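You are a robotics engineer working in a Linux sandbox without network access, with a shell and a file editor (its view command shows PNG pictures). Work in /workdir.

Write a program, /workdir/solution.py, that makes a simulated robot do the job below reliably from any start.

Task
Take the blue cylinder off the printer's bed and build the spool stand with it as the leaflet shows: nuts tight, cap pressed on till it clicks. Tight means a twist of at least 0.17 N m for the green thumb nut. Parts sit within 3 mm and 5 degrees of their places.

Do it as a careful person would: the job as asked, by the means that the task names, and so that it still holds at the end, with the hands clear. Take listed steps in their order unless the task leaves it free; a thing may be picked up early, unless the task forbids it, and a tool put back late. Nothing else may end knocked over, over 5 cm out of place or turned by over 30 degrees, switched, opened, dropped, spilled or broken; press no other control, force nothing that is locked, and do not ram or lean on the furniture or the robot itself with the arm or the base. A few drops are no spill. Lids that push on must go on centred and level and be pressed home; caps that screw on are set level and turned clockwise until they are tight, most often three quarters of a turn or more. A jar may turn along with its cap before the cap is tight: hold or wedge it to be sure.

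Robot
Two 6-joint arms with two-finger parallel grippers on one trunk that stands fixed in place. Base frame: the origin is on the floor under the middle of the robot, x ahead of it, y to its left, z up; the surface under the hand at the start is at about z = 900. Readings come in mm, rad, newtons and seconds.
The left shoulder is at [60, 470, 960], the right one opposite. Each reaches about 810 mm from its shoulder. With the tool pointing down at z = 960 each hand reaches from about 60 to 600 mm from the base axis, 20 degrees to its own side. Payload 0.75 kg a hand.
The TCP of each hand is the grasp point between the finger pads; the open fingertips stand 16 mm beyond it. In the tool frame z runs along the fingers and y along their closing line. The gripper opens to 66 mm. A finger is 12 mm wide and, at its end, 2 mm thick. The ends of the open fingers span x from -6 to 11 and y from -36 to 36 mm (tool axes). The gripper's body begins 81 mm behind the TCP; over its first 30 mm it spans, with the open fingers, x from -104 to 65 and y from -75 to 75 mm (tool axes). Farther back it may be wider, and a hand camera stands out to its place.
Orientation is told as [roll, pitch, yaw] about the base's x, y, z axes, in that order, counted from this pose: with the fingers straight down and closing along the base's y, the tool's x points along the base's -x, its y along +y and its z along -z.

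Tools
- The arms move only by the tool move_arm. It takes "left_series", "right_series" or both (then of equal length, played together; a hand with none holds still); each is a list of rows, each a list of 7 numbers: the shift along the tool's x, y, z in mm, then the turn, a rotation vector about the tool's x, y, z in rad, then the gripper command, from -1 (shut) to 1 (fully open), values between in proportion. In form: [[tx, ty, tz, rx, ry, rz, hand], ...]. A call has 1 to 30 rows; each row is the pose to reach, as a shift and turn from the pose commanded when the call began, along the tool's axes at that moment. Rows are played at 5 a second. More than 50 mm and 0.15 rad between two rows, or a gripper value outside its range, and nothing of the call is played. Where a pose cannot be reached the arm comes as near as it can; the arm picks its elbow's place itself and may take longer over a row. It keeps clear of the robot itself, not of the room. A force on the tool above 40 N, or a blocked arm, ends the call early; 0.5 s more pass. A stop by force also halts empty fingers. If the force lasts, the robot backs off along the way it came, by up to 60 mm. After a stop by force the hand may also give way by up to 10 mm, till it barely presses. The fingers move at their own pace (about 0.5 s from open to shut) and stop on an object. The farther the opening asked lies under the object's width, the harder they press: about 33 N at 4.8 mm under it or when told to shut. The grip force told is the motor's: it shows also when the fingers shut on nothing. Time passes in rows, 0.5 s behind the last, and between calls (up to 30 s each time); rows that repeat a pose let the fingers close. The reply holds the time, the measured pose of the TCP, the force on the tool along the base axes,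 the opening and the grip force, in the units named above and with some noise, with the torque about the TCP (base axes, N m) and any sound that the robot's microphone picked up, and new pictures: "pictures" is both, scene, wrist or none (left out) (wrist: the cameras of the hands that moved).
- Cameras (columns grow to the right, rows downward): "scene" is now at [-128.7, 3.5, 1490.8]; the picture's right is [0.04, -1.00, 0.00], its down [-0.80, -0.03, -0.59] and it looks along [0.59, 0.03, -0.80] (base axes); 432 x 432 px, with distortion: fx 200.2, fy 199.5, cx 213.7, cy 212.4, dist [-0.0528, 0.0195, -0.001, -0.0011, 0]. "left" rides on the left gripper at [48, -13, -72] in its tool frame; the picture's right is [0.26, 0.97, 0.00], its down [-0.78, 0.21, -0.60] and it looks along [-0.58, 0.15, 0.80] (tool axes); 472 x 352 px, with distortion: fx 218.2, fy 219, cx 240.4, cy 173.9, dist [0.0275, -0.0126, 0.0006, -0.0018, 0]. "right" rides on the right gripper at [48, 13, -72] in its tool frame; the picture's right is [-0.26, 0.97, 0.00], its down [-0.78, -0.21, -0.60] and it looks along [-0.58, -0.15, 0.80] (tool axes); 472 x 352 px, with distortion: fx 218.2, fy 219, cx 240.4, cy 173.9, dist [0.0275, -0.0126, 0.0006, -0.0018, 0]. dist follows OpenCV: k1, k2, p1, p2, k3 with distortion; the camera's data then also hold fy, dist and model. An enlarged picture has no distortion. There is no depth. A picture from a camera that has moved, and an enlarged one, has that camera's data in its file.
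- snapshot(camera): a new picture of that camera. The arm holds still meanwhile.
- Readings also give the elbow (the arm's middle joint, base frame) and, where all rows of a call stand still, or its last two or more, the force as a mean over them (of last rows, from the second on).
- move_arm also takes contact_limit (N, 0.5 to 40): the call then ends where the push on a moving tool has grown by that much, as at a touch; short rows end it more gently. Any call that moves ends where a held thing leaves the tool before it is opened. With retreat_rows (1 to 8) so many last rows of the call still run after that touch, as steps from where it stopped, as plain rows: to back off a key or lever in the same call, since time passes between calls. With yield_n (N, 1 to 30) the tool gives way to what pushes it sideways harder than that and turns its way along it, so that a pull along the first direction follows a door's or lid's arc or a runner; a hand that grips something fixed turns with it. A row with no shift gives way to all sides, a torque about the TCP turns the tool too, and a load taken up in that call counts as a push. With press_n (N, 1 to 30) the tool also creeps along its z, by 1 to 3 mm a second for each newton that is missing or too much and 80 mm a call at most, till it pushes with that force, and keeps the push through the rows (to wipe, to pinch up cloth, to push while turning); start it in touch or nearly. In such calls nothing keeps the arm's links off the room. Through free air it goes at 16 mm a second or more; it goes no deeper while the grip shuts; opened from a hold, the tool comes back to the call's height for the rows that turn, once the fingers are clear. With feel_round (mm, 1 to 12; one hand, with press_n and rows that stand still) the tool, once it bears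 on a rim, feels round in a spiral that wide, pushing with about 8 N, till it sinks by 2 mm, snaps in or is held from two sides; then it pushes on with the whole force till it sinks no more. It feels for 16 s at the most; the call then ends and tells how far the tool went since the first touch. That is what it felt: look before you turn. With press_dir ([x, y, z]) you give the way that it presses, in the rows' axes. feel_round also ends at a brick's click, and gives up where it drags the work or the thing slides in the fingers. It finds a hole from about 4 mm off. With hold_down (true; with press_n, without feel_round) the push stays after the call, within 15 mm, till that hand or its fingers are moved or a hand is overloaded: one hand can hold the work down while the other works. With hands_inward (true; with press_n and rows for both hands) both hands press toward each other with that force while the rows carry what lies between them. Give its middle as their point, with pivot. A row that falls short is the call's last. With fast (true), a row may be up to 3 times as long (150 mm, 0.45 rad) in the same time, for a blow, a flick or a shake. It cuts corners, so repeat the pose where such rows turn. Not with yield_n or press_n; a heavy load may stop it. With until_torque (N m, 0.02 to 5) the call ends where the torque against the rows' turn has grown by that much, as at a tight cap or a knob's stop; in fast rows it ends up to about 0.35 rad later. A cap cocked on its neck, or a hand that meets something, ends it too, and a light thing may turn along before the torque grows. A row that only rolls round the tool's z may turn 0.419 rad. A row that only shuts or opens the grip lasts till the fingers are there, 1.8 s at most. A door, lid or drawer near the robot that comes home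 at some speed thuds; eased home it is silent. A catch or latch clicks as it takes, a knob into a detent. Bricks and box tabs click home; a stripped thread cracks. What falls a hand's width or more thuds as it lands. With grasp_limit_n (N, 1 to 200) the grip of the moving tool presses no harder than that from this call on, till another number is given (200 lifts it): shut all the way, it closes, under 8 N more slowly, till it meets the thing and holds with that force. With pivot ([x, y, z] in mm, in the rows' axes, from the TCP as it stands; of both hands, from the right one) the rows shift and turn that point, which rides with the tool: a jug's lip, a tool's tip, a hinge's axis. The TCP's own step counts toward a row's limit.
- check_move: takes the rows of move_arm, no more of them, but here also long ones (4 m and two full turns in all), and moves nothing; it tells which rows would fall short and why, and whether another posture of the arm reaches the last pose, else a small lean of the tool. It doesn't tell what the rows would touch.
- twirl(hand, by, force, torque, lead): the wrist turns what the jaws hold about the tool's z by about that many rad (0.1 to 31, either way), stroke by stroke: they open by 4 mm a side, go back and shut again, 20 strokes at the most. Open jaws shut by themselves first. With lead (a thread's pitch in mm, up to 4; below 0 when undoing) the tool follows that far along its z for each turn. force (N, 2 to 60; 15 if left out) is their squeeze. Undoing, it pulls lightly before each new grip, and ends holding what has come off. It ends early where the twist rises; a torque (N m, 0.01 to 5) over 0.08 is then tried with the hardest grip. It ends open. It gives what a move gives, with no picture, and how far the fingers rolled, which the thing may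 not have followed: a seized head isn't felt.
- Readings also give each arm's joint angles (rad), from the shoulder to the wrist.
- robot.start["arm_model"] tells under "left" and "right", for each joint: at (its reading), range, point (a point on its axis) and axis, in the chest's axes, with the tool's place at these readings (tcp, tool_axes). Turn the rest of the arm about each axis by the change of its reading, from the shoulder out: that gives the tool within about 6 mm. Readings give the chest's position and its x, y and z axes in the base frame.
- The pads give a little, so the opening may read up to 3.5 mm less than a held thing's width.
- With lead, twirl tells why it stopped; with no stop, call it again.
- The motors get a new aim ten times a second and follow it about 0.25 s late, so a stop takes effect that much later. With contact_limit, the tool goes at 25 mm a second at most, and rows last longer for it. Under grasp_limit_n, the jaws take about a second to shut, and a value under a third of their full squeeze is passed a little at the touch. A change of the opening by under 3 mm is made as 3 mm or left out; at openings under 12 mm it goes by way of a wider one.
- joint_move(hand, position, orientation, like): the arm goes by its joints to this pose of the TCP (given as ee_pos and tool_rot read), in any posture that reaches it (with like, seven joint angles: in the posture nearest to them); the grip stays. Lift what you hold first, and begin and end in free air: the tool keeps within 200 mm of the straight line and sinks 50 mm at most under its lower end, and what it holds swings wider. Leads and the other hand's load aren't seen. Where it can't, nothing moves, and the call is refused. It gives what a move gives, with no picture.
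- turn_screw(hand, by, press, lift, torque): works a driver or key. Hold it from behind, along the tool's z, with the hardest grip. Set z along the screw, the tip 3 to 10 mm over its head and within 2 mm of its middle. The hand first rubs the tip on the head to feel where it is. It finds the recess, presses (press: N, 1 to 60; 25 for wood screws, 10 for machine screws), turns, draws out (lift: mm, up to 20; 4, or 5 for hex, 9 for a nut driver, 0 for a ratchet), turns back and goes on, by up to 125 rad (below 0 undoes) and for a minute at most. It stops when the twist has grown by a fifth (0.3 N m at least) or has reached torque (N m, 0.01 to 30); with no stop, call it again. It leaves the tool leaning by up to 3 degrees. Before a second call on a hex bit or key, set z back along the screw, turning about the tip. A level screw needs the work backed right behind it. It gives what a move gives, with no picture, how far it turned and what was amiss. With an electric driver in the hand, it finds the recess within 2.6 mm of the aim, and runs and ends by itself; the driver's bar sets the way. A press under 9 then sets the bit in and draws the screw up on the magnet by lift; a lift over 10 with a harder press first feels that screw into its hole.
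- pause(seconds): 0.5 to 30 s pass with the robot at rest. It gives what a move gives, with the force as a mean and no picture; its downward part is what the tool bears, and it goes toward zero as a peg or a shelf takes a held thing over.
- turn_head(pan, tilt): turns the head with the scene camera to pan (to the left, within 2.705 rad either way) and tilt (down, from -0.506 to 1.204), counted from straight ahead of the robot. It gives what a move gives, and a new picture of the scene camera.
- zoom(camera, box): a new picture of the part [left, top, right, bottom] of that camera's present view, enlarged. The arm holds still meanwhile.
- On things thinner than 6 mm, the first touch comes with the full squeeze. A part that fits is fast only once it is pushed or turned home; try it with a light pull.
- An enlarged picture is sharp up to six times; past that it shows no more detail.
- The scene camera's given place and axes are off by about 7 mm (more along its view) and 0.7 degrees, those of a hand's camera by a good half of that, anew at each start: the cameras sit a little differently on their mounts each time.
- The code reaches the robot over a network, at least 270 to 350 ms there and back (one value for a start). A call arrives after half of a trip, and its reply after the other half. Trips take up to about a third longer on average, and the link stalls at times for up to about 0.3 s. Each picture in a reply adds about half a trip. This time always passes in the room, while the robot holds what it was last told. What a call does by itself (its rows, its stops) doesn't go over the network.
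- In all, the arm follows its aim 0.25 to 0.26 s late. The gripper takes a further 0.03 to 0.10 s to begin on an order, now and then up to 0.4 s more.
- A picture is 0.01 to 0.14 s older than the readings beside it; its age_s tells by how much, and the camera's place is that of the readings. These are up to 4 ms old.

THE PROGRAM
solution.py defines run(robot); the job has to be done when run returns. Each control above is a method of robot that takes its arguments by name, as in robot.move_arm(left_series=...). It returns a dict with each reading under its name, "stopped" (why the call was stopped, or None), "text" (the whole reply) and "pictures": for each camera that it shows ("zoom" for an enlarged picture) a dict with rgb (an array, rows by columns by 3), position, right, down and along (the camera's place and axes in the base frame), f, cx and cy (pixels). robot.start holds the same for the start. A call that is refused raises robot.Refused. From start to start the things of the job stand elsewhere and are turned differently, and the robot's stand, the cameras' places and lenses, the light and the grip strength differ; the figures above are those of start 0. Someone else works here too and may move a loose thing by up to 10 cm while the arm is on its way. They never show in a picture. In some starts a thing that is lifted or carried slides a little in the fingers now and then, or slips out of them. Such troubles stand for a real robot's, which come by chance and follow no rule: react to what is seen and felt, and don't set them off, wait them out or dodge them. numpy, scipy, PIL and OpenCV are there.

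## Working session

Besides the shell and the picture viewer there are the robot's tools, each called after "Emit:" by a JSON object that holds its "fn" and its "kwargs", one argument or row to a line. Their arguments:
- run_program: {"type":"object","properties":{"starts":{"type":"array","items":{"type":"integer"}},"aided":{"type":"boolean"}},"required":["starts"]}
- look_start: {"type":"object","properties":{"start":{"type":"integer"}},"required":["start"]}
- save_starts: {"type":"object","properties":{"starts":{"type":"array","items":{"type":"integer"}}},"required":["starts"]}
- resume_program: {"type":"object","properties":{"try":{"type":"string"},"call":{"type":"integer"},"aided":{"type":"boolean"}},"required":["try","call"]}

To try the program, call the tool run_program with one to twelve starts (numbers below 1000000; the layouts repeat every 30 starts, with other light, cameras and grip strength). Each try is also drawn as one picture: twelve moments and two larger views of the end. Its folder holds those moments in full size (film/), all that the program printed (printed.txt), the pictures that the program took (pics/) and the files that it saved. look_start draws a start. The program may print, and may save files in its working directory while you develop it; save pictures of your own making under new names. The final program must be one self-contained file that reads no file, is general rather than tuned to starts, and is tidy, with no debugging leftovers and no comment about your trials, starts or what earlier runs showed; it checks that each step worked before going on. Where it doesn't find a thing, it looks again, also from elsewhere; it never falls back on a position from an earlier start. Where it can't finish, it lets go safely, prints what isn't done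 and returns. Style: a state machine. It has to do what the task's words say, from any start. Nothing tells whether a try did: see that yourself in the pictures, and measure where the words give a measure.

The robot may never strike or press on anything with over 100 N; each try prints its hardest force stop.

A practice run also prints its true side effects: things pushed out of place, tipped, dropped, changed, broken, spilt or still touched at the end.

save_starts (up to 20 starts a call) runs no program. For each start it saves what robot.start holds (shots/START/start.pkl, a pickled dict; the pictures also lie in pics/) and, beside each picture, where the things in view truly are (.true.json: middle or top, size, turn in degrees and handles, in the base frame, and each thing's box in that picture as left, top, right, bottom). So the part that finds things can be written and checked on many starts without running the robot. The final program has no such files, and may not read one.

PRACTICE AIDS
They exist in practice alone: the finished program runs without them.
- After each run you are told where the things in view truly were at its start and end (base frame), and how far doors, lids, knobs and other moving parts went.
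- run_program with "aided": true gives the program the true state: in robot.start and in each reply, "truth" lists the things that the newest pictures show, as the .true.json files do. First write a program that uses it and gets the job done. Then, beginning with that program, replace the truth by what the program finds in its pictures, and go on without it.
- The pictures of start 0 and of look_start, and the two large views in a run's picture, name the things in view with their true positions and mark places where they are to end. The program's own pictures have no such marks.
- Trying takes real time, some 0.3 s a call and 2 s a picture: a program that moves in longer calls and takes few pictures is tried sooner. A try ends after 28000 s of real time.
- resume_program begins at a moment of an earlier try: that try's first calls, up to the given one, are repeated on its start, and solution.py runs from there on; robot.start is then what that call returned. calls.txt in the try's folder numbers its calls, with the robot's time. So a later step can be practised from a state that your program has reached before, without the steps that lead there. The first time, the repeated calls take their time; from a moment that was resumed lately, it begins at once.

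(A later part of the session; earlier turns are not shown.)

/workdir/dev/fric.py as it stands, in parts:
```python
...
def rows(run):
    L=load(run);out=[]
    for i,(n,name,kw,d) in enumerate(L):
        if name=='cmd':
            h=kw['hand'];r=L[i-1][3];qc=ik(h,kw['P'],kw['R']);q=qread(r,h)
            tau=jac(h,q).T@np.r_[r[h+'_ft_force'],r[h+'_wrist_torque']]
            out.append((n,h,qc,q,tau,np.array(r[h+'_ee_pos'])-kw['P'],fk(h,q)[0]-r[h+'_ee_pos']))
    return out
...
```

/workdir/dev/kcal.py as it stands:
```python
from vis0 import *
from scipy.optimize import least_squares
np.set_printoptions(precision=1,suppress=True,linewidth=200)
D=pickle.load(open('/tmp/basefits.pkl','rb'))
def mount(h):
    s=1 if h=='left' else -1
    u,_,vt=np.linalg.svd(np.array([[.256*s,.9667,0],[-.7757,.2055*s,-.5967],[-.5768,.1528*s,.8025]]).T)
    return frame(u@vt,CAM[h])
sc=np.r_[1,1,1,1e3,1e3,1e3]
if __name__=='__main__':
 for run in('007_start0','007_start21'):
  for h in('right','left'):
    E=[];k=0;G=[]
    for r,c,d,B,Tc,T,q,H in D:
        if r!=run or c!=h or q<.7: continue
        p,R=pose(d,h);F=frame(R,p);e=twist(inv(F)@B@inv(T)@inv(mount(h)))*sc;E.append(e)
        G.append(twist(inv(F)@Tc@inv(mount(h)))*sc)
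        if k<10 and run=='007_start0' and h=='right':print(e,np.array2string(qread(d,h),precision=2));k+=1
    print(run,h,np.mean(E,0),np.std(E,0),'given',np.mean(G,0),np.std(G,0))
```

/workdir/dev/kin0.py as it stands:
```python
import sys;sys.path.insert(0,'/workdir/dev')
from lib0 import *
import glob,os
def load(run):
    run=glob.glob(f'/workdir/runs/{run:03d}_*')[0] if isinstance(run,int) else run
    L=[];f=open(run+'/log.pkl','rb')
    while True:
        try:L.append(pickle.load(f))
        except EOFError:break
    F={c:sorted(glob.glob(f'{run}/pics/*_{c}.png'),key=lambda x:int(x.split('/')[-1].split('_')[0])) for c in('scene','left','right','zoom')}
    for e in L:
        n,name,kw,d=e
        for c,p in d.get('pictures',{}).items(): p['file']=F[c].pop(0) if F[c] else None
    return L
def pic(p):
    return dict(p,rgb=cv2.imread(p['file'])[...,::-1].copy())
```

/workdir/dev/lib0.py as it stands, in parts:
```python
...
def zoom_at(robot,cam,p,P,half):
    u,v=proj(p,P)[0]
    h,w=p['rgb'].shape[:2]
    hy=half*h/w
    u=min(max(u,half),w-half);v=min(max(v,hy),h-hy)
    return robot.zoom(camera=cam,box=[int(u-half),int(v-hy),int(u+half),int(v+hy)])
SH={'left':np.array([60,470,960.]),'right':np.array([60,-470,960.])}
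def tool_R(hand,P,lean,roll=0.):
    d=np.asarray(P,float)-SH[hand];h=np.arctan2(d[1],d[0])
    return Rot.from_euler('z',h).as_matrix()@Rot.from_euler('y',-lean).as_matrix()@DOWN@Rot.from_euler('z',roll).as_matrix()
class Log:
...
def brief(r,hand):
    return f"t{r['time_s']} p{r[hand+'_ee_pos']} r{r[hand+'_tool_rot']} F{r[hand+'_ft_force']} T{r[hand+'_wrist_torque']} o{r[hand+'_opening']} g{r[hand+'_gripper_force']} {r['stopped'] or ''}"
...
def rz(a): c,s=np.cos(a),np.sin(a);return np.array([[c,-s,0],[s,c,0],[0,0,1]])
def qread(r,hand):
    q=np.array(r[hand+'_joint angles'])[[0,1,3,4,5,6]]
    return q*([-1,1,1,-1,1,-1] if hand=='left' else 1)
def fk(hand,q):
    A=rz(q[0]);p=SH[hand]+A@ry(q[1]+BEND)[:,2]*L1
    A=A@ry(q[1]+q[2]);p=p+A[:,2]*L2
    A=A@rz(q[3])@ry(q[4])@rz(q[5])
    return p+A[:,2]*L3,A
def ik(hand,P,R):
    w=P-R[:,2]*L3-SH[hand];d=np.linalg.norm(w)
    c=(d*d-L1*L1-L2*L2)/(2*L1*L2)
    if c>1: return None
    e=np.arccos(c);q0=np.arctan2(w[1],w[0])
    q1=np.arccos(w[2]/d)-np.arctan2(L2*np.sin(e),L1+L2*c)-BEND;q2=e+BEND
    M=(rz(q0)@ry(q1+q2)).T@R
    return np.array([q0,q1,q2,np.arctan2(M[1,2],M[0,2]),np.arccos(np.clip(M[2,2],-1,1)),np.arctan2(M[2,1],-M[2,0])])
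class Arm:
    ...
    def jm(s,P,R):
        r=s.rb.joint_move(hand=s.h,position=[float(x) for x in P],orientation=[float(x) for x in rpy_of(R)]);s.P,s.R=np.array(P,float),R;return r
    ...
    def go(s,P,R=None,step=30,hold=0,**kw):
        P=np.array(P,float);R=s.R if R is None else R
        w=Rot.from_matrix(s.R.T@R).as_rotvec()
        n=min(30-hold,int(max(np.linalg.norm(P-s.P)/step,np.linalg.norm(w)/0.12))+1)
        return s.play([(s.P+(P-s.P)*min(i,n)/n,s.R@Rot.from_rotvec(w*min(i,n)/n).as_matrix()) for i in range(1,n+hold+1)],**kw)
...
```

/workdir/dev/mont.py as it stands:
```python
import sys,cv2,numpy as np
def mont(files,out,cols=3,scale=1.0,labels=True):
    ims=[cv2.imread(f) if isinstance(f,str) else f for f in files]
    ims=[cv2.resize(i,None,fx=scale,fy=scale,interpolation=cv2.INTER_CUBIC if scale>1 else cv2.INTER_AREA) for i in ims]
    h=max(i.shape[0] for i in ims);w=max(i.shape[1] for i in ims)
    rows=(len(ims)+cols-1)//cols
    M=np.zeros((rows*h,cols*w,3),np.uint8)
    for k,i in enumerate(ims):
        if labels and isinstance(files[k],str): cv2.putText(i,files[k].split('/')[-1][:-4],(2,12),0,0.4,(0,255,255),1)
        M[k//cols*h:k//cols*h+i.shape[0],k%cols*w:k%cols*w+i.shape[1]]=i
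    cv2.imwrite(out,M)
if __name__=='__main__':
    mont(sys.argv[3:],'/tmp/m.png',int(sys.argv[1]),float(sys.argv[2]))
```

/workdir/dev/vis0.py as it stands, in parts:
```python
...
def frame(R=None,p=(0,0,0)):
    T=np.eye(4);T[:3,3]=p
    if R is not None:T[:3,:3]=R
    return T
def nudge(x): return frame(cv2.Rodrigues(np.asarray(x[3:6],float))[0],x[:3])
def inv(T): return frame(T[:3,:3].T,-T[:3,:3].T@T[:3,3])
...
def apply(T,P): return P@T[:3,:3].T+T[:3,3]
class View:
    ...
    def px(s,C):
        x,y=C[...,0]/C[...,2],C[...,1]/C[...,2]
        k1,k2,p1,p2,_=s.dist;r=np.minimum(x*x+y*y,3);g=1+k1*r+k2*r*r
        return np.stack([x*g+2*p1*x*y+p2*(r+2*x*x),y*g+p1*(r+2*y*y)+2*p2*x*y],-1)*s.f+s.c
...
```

View /tmp/m.png

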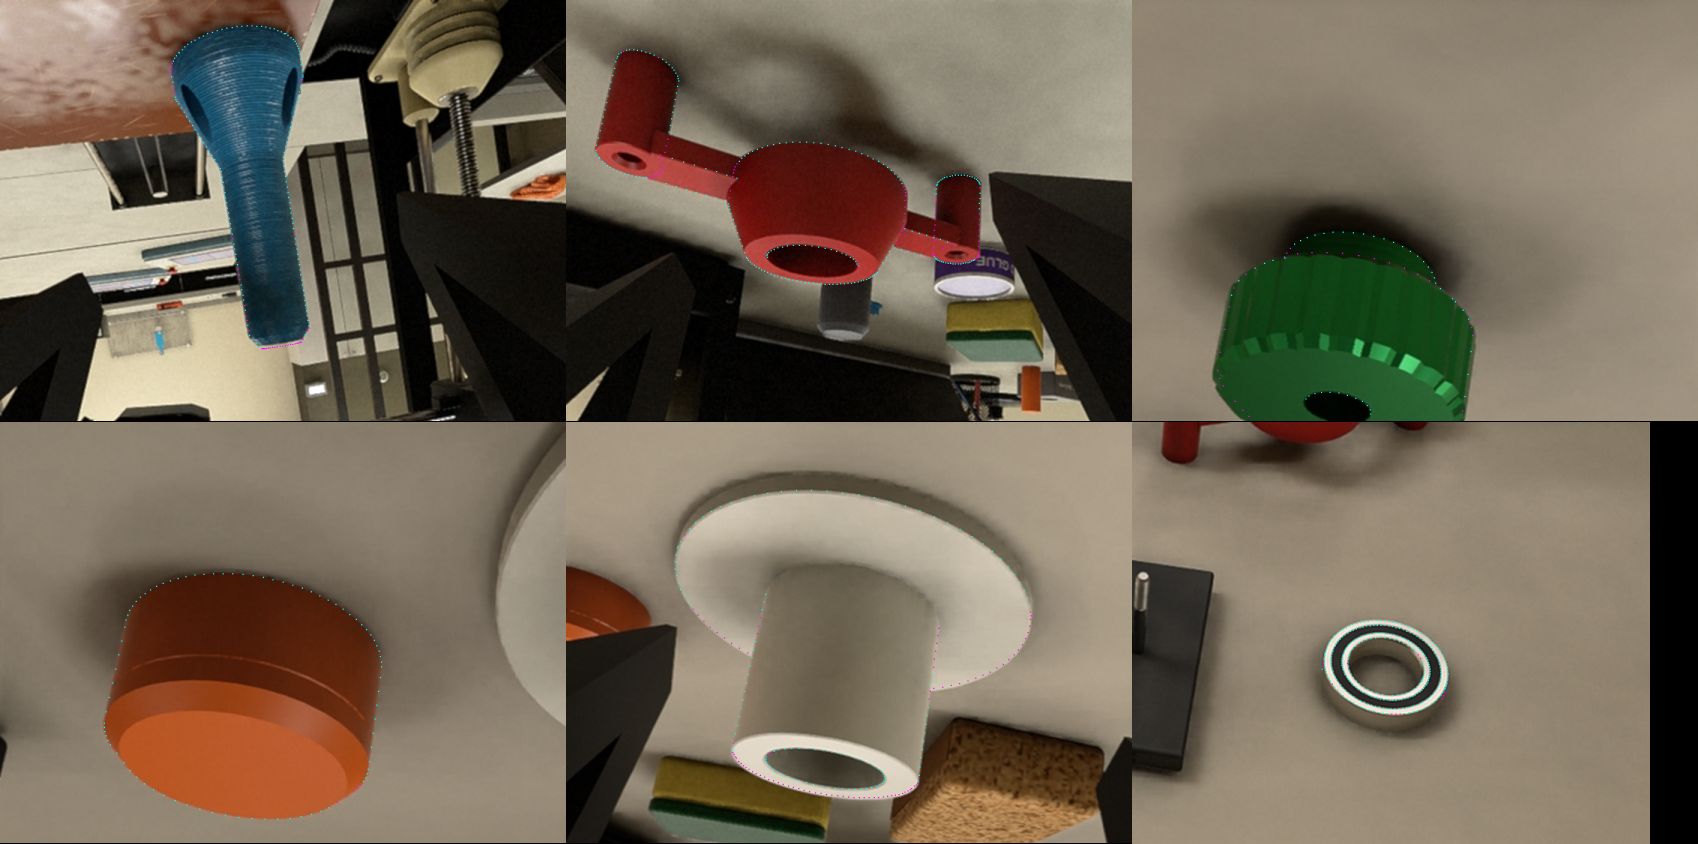

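```bash
cd /workdir
cd dev; python3 - <<'E'
from fric import *
o=rows('/workdir/runs/007_start21');L={e[0]:e for e in load('/workdir/runs/007_start21') if e[1]!='cmd'}
s=o[28+16*1+12:44+16*2+2];q0=o[43][2]
for n,h,qc,q,tau,dp,e in s: print(n,((qc-q0)*1000)[1:3].round(),(q-q0)[[1,2,4]]*1000,dp,L[n][3][h+'_ft_force'],L[n][3]['time_s'],L[n][3]['stopped'])
for run in('007_start0','007_start21'):
  o=rows('/workdir/runs/'+run)
  for h,s in(('right',o[1:27]),('left',o[-27:-1])):
    d=np.array([x[2]-x[3] for x in s[1:]])*1000;sg=np.diff([x[2] for x in s],axis=0)
    print(run,h,' '.join(f"[{d[sg[:,j]>.05,j].mean():.0f}±{d[sg[:,j]>.05,j].std():.0f} {d[sg[:,j]<-.05,j].mean():.0f}±{d[sg[:,j]<-.05,j].std():.0f}]" for j in range(6)))
E
```

```text
61 [-15.   0.] [36.1 -5.5  7.8] [  4.3   4.9 -26.1] [1.8, 3.3, -2.1] 121.9 None
62 [-10.   0.] [36.1 -4.5  4.8] [  4.2   4.7 -23.1] [15.2, 15.2, 9.8] 122.9 None
63 [-5.  0.] [36.1  1.5  4.8] [  3.    3.5 -22.2] [-0.2, 0.4, -4.1] 124.0 None
64 [0. 0.] [34.1  2.5  0.8] [  2.7   3.3 -19.8] [12.8, 13.8, 8.5] 125.0 None
65 [-0.  5.] [34.1  9.5  0.8] [  2.8   3.1 -20. ] [11.5, 12.5, 8.7] 126.0 None
66 [-0. 10.] [34.1  9.5  0.8] [  3.1   3.4 -18.1] [4.7, 4.2, 2.3] 127.0 None
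67 [-0. 15.] [34.1  8.5 11.8] [  2.    2.2 -16.3] [-7.3, -6.1, -8.2] 128.2 None
68 [-0. 20.] [34.1  9.5  6.8] [  3.    3.2 -14.7] [10.2, 10.4, 9.0] 129.3 None
69 [ 0. 25.] [32.1  9.5  7.8] [  3.1   3.3 -13.2] [7.3, 6.9, 4.7] 130.5 None
70 [-0. 20.] [32.1  9.5 14.8] [  1.7   1.9 -15. ] [-6.0, -5.7, -5.5] 131.5 None
71 [-0. 15.] [34.1  4.5 16.8] [  1.8   1.8 -15.1] [-8.3, -7.8, -8.6] 132.5 None
72 [-0. 10.] [ 34.1 -12.5  21.8] [  1.6   1.8 -11.6] [-5.5, -5.3, -5.5] 133.5 None
73 [-0.  5.] [ 34.1 -12.5  18.8] [  1.9   2.  -12.8] [0.3, 0.0, 0.0] 134.6 None
74 [0. 0.] [ 34.1 -12.5  14.8] [  1.8   2.1 -14.2] [1.3, 1.4, 0.3] 135.6 None
75 [ 0. -5.] [ 34.1 -12.5  14.8] [  1.6   1.7 -15.8] [1.0, 2.6, 0.5] 136.6 None
76 [  0. -10.] [ 32.1 -12.5   2.8] [  3.1   3.4 -16.6] [11.4, 11.7, 8.4] 137.6 None
77 [ -0. -15.] [ 32.1 -11.5   0.8] [  2.9   3.2 -18.5] [4.9, 4.9, 1.8] 138.6 None
78 [  0. -10.] [ 32.1 -11.5  -0.2] [  3.2   3.5 -16.9] [11.6, 12.4, 8.6] 139.7 None
79 [ 0. -5.] [32.1 -7.5  2.8] [  2.7   2.9 -16.5] [2.7, 3.3, -0.4] 140.7 None
80 [0. 0.] [32.1 -5.5  2.8] [  2.9   3.2 -14.8] [10.2, 10.9, 7.6] 141.7 None
81 [0. 0.] [30.1 -0.5  2.8] [  3.9   2.  -16.3] [11.7, 10.8, 7.9] 142.8 None
82 [0. 0.] [30.1 -0.5  4.8] [  2.3   3.1 -16.4] [0.5, 2.4, 0.5] 143.8 None
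007_start0 right [2±3 -2±2] [-6±11 -36±8] [3±5 -12±6] [4±7 -3±4] [1±4 -9±3] [6±6 -2±6]
007_start0 left [2±2 -3±2] [-4±5 -35±6] [3±4 -15±7] [4±3 -0±3] [2±4 -6±2] [1±5 -5±5]
007_start21 right [2±3 -2±3] [-2±5 -39±5] [1±7 -17±10] [4±2 -5±6] [3±5 -5±4] [9±7 -3±4]
007_start21 left [3±3 -4±4] [-7±10 -40±6] [1±5 -7±20] [3±5 -2±4] [-1±12 -7±5] [1±5 -3±5]
```

```bash
cd /workdir; cat dev/lib0.py > solution.py; cat >> solution.py <<'E'
OFFS={'right':np.array([.5,.14,-.11,-1.27,-.07,.37])*.05,'left':np.array([.51,-.05,-.09,-.9,.85,1.9])*.05}
def run(robot):
    rb=Log(robot)
    T={t['name']:np.array(t['centre']) for t in robot.start['truth']}
    A={h:Arm(rb,h) for h in SH}
    A['left'].jm([60,200,1120],tool_R('left',[60,200,1120],0))
    a=A['right'];h='right'
    a.jm([250,-100,1100],tool_R(h,[250,-100,1100],0))
    p=rb.turn_head(pan=0,tilt=0.8)['pictures']['scene']
    for P,lean,roll in(([200,0,1100],0,-0.3),([200,0,1100],0,1.27),([180,100,1200],1.57,0),([180,100,1200],1.57,0.8)):
        a.go(P,tool_R(h,P,lean,roll));zoom_at(rb,'scene',p,a.P-a.R[:,2]*130,95)
    def tgo(P,R,n=2,**kw):
        P,R=fk(h,ik(h,np.array(P,float),R)-OFFS[h])
        for i in range(n):
            p,R0=pose(rb.last,h);r=a.go(a.P+P-p,R@R0.T@a.R,step=15,**kw)
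        print(brief(r,h),[(t['centre'],t['yaw'],t['tilt']) for t in r['truth'] if 'stand base' in t['name']])
    S=np.array([388-1.1,3,0])+rz(np.radians(-102.5))[:,0]*62
    R=tool_R(h,S,0)
    a.go([250,-100,1100],tool_R(h,[250,-100,1100],0))
    a.g=0
    tgo(S+[0,0,1000],R);tgo(S+[0,0,950],R)
    a.g=-1;r=a.go(a.P,hold=3);print(brief(r,h))
    for k in range(1,7): tgo(S+[0,-12*k,950],R,1)
    for k in range(1,4): tgo(S+[0,-72,950+8*k],R,1)
    tgo(S+[0,-72,950],R,1)
    a.g=0;a.go(a.P,hold=3);tgo(S+[0,-72,1030],R,1,pictures='scene')
E
```

```text
(no output)
```

Emit:
{"fn": "run_program", "kwargs": {
  "starts": [0],
  "aided": true
}}

```text
start 0: the program ran to its end; ended at 49 s after 29 calls; force stops 5, the hardest at 40 N; side effects: none; picture: runs/009_start0/film.png
truly, at the start (base frame, mm): spool stand base middle [388.0, 3.0, 931.0], turned -102.0 degrees; blue cylinder middle [761.0, -267.0, 1061.0], turned -143.0 degrees; cone clamp middle [531.0, -149.0, 925.0], turned 101.0 degrees; platter bearing middle [367.0, -168.0, 906.0], turned 125.0 degrees; spool platter middle [464.0, 233.0, 926.0], turned 89.0 degrees; green thumb nut middle [329.0, 146.0, 907.0], turned -84.0 degrees; green thumb nut middle [280.0, -15.0, 907.0], turned -165.0 degrees; end cap middle [452.0, 143.0, 910.0], turned -169.0 degrees; open glue pot middle [570.0, -15.0, 909.0], turned -90.0 degrees; foam glue dabber middle [615.0, -75.0, 925.0]; sanding block middle [605.0, 240.0, 915.0], turned -32.0 degrees; sponge middle [635.0, 95.0, 916.0]; spool stand leaflet middle [378.0, 520.0, 1033.0], turned -91.0 degrees
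truly, at the end (base frame, mm): spool stand base middle [401.0, 22.0, 931.0], turned -98.0 degrees; blue cylinder middle [761.0, -267.0, 1061.0], turned -143.0 degrees; cone clamp middle [531.0, -149.0, 925.0], turned 101.0 degrees; platter bearing middle [369.0, -168.0, 906.0], turned 123.0 degrees; spool platter middle [464.0, 233.0, 926.0], turned 89.0 degrees; green thumb nut middle [329.0, 146.0, 907.0], turned -84.0 degrees; green thumb nut middle [280.0, -15.0, 907.0], turned -165.0 degrees; end cap middle [452.0, 143.0, 910.0], turned -169.0 degrees; open glue pot middle [570.0, -15.0, 909.0], turned -90.0 degrees; foam glue dabber middle [615.0, -75.0, 925.0]; sponge middle [635.0, 95.0, 916.0]; support scrap middle [701.0, 6.0, 905.0], turned -20.0 degrees; sanding block middle [605.0, 240.0, 915.0], turned -32.0 degrees; print bed middle [747.0, -322.0, 984.0], slid to 150.0 (shut 0.0, open 150.0)
truly, parts that move: print bed slides from 0 (shut) to 150 (open) mm: 150 at the start, 150 to 150 on the way, 150 at the end
0.13, -0.12, -0.23] o33.0 g0.0  [([388.0, 3.0, 931.0], -102.0, 0)]
t25.0 p[194.2, 96.6, 1176.5] r[-0.07, -1.424, 1.4] F[1.1, 4.5, -1.5] T[0.13, -0.07, -0.26] o0.0 g25.7 
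t26.0 p[194.9, 96.3, 1176.5] r[-0.084, -1.422, 1.412] F[1.0, 6.0, -1.7] T[0.18, -0.05, -0.26] o0.0 g25.5  [([388.0, 3.0, 931.0], -102.0, 0)]
t27.0 p[195.0, 96.2, 1176.6] r[-0.084, -1.422, 1.414] F[0.5, 4.7, -1.6] T[0.16, 0.0, -0.26] o0.0 g26.2  [([388.0, 3.0, 931.0], -102.0, 0)]
t28.0 p[195.1, 96.0, 1176.4] r[-0.04, -1.423, 1.37] F[0.8, 6.1, -2.5] T[0.17, -0.03, -0.25] o0.0 g25.7  [([388.0, 3.0, 931.0], -102.0, 0)]
t34.5 p[257.5, -232.1, 1072.8] r[0.215, 0.004, 1.157] F[-4.2, -2.9, -2.4] T[0.2, -0.17, -0.09] o0.0 g26.2  [([388.0, 3.0, 931.0], -102.0, 0)]
t37.1 p[269.0, -226.4, 960.9] r[0.113, 0.022, 1.107] F[-0.4, -1.0, 4.8] T[0.26, 0.66, -0.21] o0.0 g25.3  [([388.0, 3.0, 931.0], -102.0, 0)]
t38.5 p[280.9, -212.5, 928.6] r[0.108, 0.025, 1.075] F[-3.3, -3.6, 0.9] T[0.33, 0.78, -0.29] o0.0 g26.0  [([388.0, 3.0, 931.0], -102.0, 0)]
t40.0 p[290.3, -195.9, 918.3] r[0.108, 0.029, 1.051] F[0.0, 1.3, 0.7] T[0.21, -0.12, -0.07] o0.0 g0.2 stopped in row 4 (right hand): the force on the tool passed its limit at 40 N (the readings are from after the stop); the commanded pose is now the measured one [([388.0, 3.0, 931.0], -102.0, 0)]
t41.4 p[294.9, -188.1, 918.3] r[0.108, 0.028, 1.023] F[7.0, 7.0, 4.9] T[-0.2, 0.12, 0.02] o0.0 g0.4 stopped in row 3 (right hand): the force on the tool passed its limit at 40 N (the readings are from after the stop); the commanded pose is now the measured one [([388.0, 3.0, 931.0], -102.0, 0)]
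t42.9 p[302.6, -172.5, 918.1] r[0.106, 0.028, 0.988] F[8.4, 9.1, 5.6] T[-0.2, 0.12, 0.03] o0.0 g0.1 stopped in row 4 (right hand): the force on the tool passed its limit at 40 N (the readings are from after the stop); the commanded pose is now the measured one [([388.0, 3.0, 931.0], -102.0, 0)]
t44.3 p[306.2, -163.6, 918.2] r[0.103, 0.026, 0.955] F[2.3, 3.5, 3.0] T[-0.08, -0.06, -0.02] o0.0 g0.4 stopped in row 4 (right hand): the force on the tool passed its limit at 40 N (the readings are from after the stop); the commanded pose is now the measured one [([388.0, 3.0, 931.0], -102.0, 0)]
t48.9 p[379.2, -86.3, 919.5] r[0.108, 0.018, 0.972] F[12.9, 13.5, 5.9] T[-0.09, 0.09, 0.07] o33.2 g0.3 stopped in row 10 (right hand): the force on the tool passed its limit at 40 N (the readings are from after the stop); the commanded pose is now the measured one [([401.0, 22.0, 931.0], -98.0, 0)]
```

```bash
cd /workdir; python3 dev/mont.py 4 1 runs/009_start0/pics/*zoom.png
```

```text
(no output)
```

View /tmp/m.png

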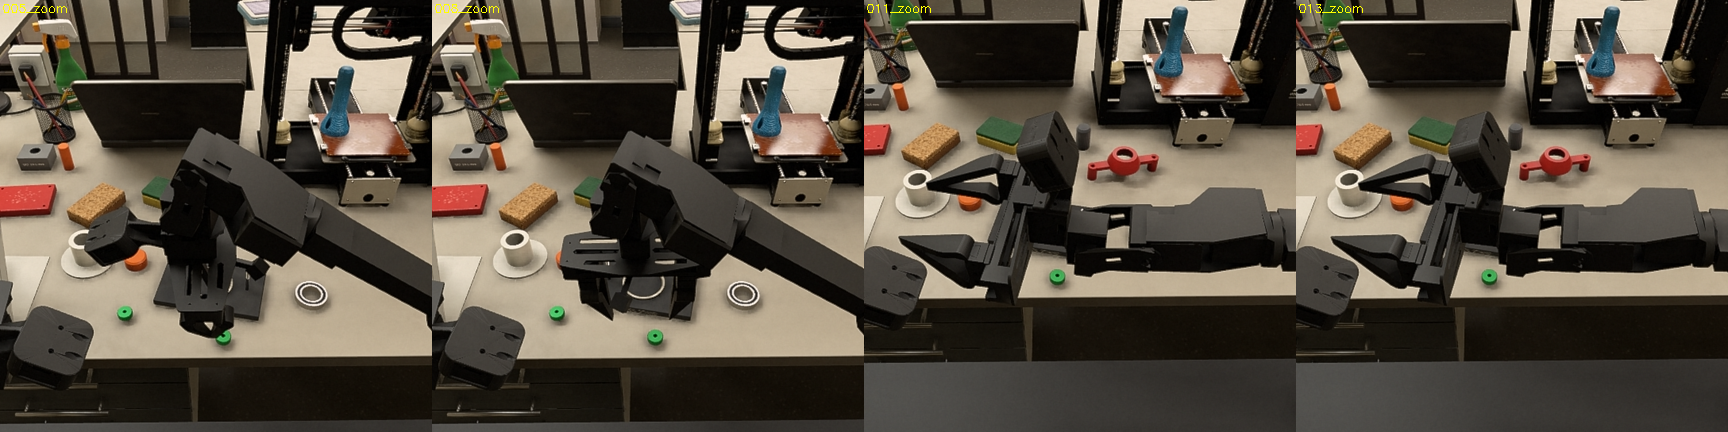

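```bash
cd /workdir/dev; python3 - <<'E'
from kin0 import *
for n,name,kw,d in load(9):
    if name=='move_arm' and n<16: print(n,brief(d,'right')[:70],d['right_joint angles'],d['stopped'],[l for l in d['text'].split('\n') if not l.startswith(('left_','right_','chest','head','time','truth','right joints'))])
E
```

```text
4 t6.7 p[201.8, -1.0, 1093.7] r[0.007, 0.014, 1.573] F[-4.6, -16.7, -9.4 [1.278, 0.595, 0.0, 0.571, 0.002, 1.991, -0.297] None []
6 t10.8 p[201.2, 1.2, 1091.2] r[-0.017, 0.004, 0.014] F[-3.3, -14.8, -8. [1.281, 0.607, 0.0, 0.559, -0.002, 1.995, 1.264] None []
8 t15.9 p[177.1, 101.5, 1195.2] r[0.454, -1.55, 0.906] F[-0.8, -0.5, 2.9 [1.374, 0.098, 0.0, 1.653, -3.061, 0.162, 3.072] None []
10 t17.3 p[177.5, 101.6, 1195.3] r[0.693, -1.55, 0.665] F[-4.1, 1.2, 3.6] [1.372, 0.099, 0.0, 1.653, -3.063, 0.164, 3.077] None ['right hand out of reach, approached as far as the arm can: row 1 (row 1: joint 4, 6 at its end (1 is at the shoulder); short by 1.0 mm and 0.122 rad)']
12 t19.0 p[186.9, 98.4, 1177.0] r[-0.279, -1.459, 1.591] F[3.1, 9.5, -2.0 [1.372, 0.099, 0.0, 1.653, -2.442, 0.096, 2.419] None ["right hand out of reach, approached as far as the arm can: row 1 (row 1: the arm can't take that pose from this posture; short by 5.0 mm and 0.035 rad)"]
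13 t20.3 p[191.3, 97.5, 1176.3] r[-0.097, -1.43, 1.424] F[-3.7, -1.5, -2. [1.353, 0.098, 0.0, 1.634, -2.225, 0.035, 2.215] None ["right hand out of reach, approached as far as the arm can: row 1 (row 1: the arm can't take that pose from this posture; short by 7.0 mm and 0.035 rad)"]
14 t21.3 p[192.4, 97.5, 1177.1] r[-0.091, -1.429, 1.415] F[-3.1, -1.7, -1 [1.351, 0.098, 0.0, 1.632, -2.192, 0.031, 2.182] None ["right hand out of reach, approached as far as the arm can: row 1 (row 1: the arm can't take that pose from this posture; short by 14.0 mm and 0.07 rad)"]
15 t22.3 p[192.6, 97.4, 1177.3] r[-0.093, -1.429, 1.417] F[-2.8, 1.5, -3. [1.349, 0.098, 0.0, 1.632, -2.162, 0.031, 2.152] None ["right hand out of reach, approached as far as the arm can: row 1 (row 1: the arm can't take that pose from this posture; short by 14.0 mm and 0.07 rad)"]
```

```bash
cd /workdir
cd dev; python3 - <<'E'
from kcal import *
import json
from mont import mont
for s in (2,6):
  for c in ('scene','right'):
    for t in json.load(open(f'/workdir/shots/{s}/pics/000_{c}.true.json'))['things']:
        if c=='scene' and t['name'] in('cable chain','print bed'): print(s,t)
CAL={'right':(np.array([.5,.14,-.11,-1.27,-.07,.37])*.05,np.array([1.39,.49,-.23,-.96,-.19,-.23])*[4,4,4,.007,.007,.007])}
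def scene(f):
    p=json.load(open(f+'.json'));p['file']=f+'.png';v=View(pic(p));v.T=v.T@nudge([.8,8.8,.5,.003,.008,.009]);return v
def hit(v,u,ax,val):
    d=v.T[:3,:3]@np.r_[(np.array(u)-v.c)/v.f,1];return v.T[:3,3]+d*(val-v.T[ax,3])/d[ax]
v=scene('/workdir/runs/005_start0/pics/019_zoom')
print('chain',[hit(v,u,0,x) for u in((300,80),(230,72),(180,20),(430,72)) for x in(705,715)])
v=scene('/workdir/runs/006_start0/pics/007_zoom')
print('feet',[hit(v,u,2,905) for u in((70,322),(158,347),(230,347),(265,325),(370,325))])
def draw(v,T,boxes,sc=2):
    im=cv2.resize((255*(v.rgb[...,::-1]/255)**.55).astype(np.uint8),None,fx=sc,fy=sc)
    for lo,hi in boxes:
        B=np.array([lo,hi],float);C=np.array([[B[i,0],B[j,1],B[k,2]] for i in(0,1) for j in(0,1) for k in(0,1)]);U=(v.px(apply(T,C))*sc).astype(int)
        for a in range(8):
            for b in (1,2,4):
                if not a&b: cv2.line(im,tuple(U[a]),tuple(U[a|b]),(0,255,255),1)
    return im
ims=[draw(v,inv(v.T),[([690,-185,900],[800,-145,1340]),([690,-520,900],[800,-470,1340]),([690,-520,1310],[800,-145,1340]),([670,-402,985],[830,-242,993]),([697,-440,1190],[713,-240,1270])])[60:760]]
L=load(9)
for n,name,kw,d in L:
    if n==8 and name=='move_arm': p,R=fk('right',qread(d,'right')+CAL['right'][0])
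v=scene('/workdir/runs/009_start0/pics/011_zoom')
ims.append(draw(v,inv(v.T)@frame(R,p),[([-30,-75,-111],[30,75,-81]),([-104,-32,-125],[-45,32,-81]),([-25,-28,-200],[25,28,-111])],3)[250:950,:900])
for n,name,kw,d in load(6):
    if name=='move_arm' and d['pictures'] and round(d['right_opening']) in(50,33):
        v=View(pic(d['pictures']['right']));M=inv(mount('right')@nudge(CAL['right'][1]));im=draw(v,M,[]);o=d['right_opening']
        for sg in(-1,1):
            P=np.array([[x,sg*(o/2+y),z] for z,xs,ys in((16,(-6,6),(0,2.5)),(-45,(-24,24),(0,20))) for x in xs for y in ys])
            cv2.polylines(im,[cv2.convexHull((v.px(apply(M,P))*2).astype(np.int32))],True,(0,255,255))
        ims.append(im[150:])
mont(ims,'/tmp/m.png',2,0.8)
E
```

```text
2 {'name': 'cable chain', 'centre': [705.0, -363.0, 1229.0], 'moves': 'slides', 'axis': [0.0, 1.0, 0.0], 'now': 0.0, 'shut_open': [0.0, 52.0], 'box': [264, 66, 301, 93]}
6 {'name': 'cable chain', 'centre': [705.0, -363.0, 1229.0], 'moves': 'slides', 'axis': [0.0, 1.0, 0.0], 'now': 0.0, 'shut_open': [0.0, 52.0], 'box': [264, 82, 298, 108]}
6 {'name': 'print bed', 'centre': [747.0, -422.0, 984.0], 'handles': [[646.0, -420.0, 993.0]], 'moves': 'slides', 'axis': [-1.0, 0.0, 0.0], 'now': 150.0, 'shut_open': [0.0, 150.0], 'box': [252, 132, 296, 155]}
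chain [array([ 705. , -295.3, 1170.4]), array([ 715. , -298.9, 1166.5]), array([ 705. , -253.2, 1175.1]), array([ 715. , -256.2, 1171.3]), array([ 705. , -218.5, 1204.1]), array([ 715. , -221.1, 1200.6]), array([ 705. , -370.3, 1174.6]), array([ 715. , -374.8, 1170.8])]
feet [array([ 695.3, -115.7,  905. ]), array([ 616.7, -268.7,  905. ]), array([ 615. , -399.3,  905. ]), array([ 680.9, -486.1,  905. ]), array([ 678.3, -685.9,  905. ])]
```

View /tmp/m.png

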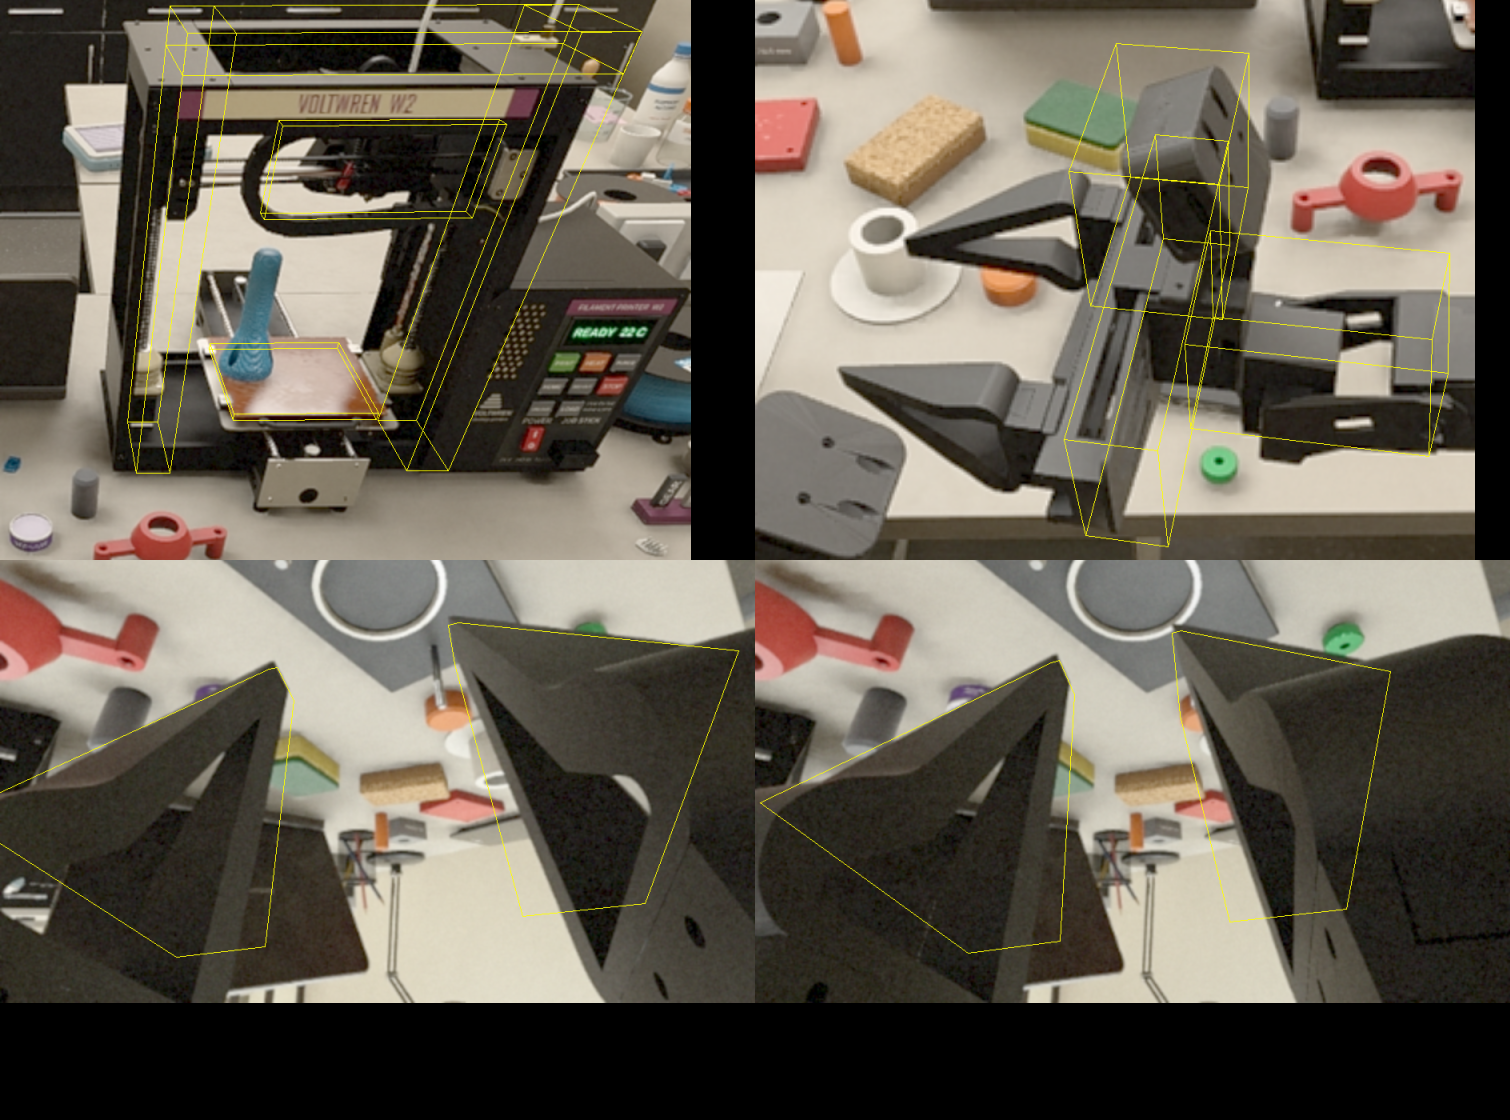

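```bash
cd /workdir
cat dev/lib0.py > solution.py; cat >> solution.py <<'E'
def run(robot):
    rb=Log(robot)
    A={h:Arm(rb,h) for h in SH}
    park={'left':[-60,230,1100],'right':[250,-620,1120]}
    for h in SH: A[h].jm(park[h],tool_R(h,park[h],0))
    p=rb.turn_head(pan=0,tilt=0.7)['pictures']['scene']
    for P in ((430,280,920),(430,-50,900),(430,-380,900),(720,-320,1130),(330,450,980)):
        zoom_at(rb,'scene',p,P,216*p['f']/620)
E
```

```text
(no output)
```

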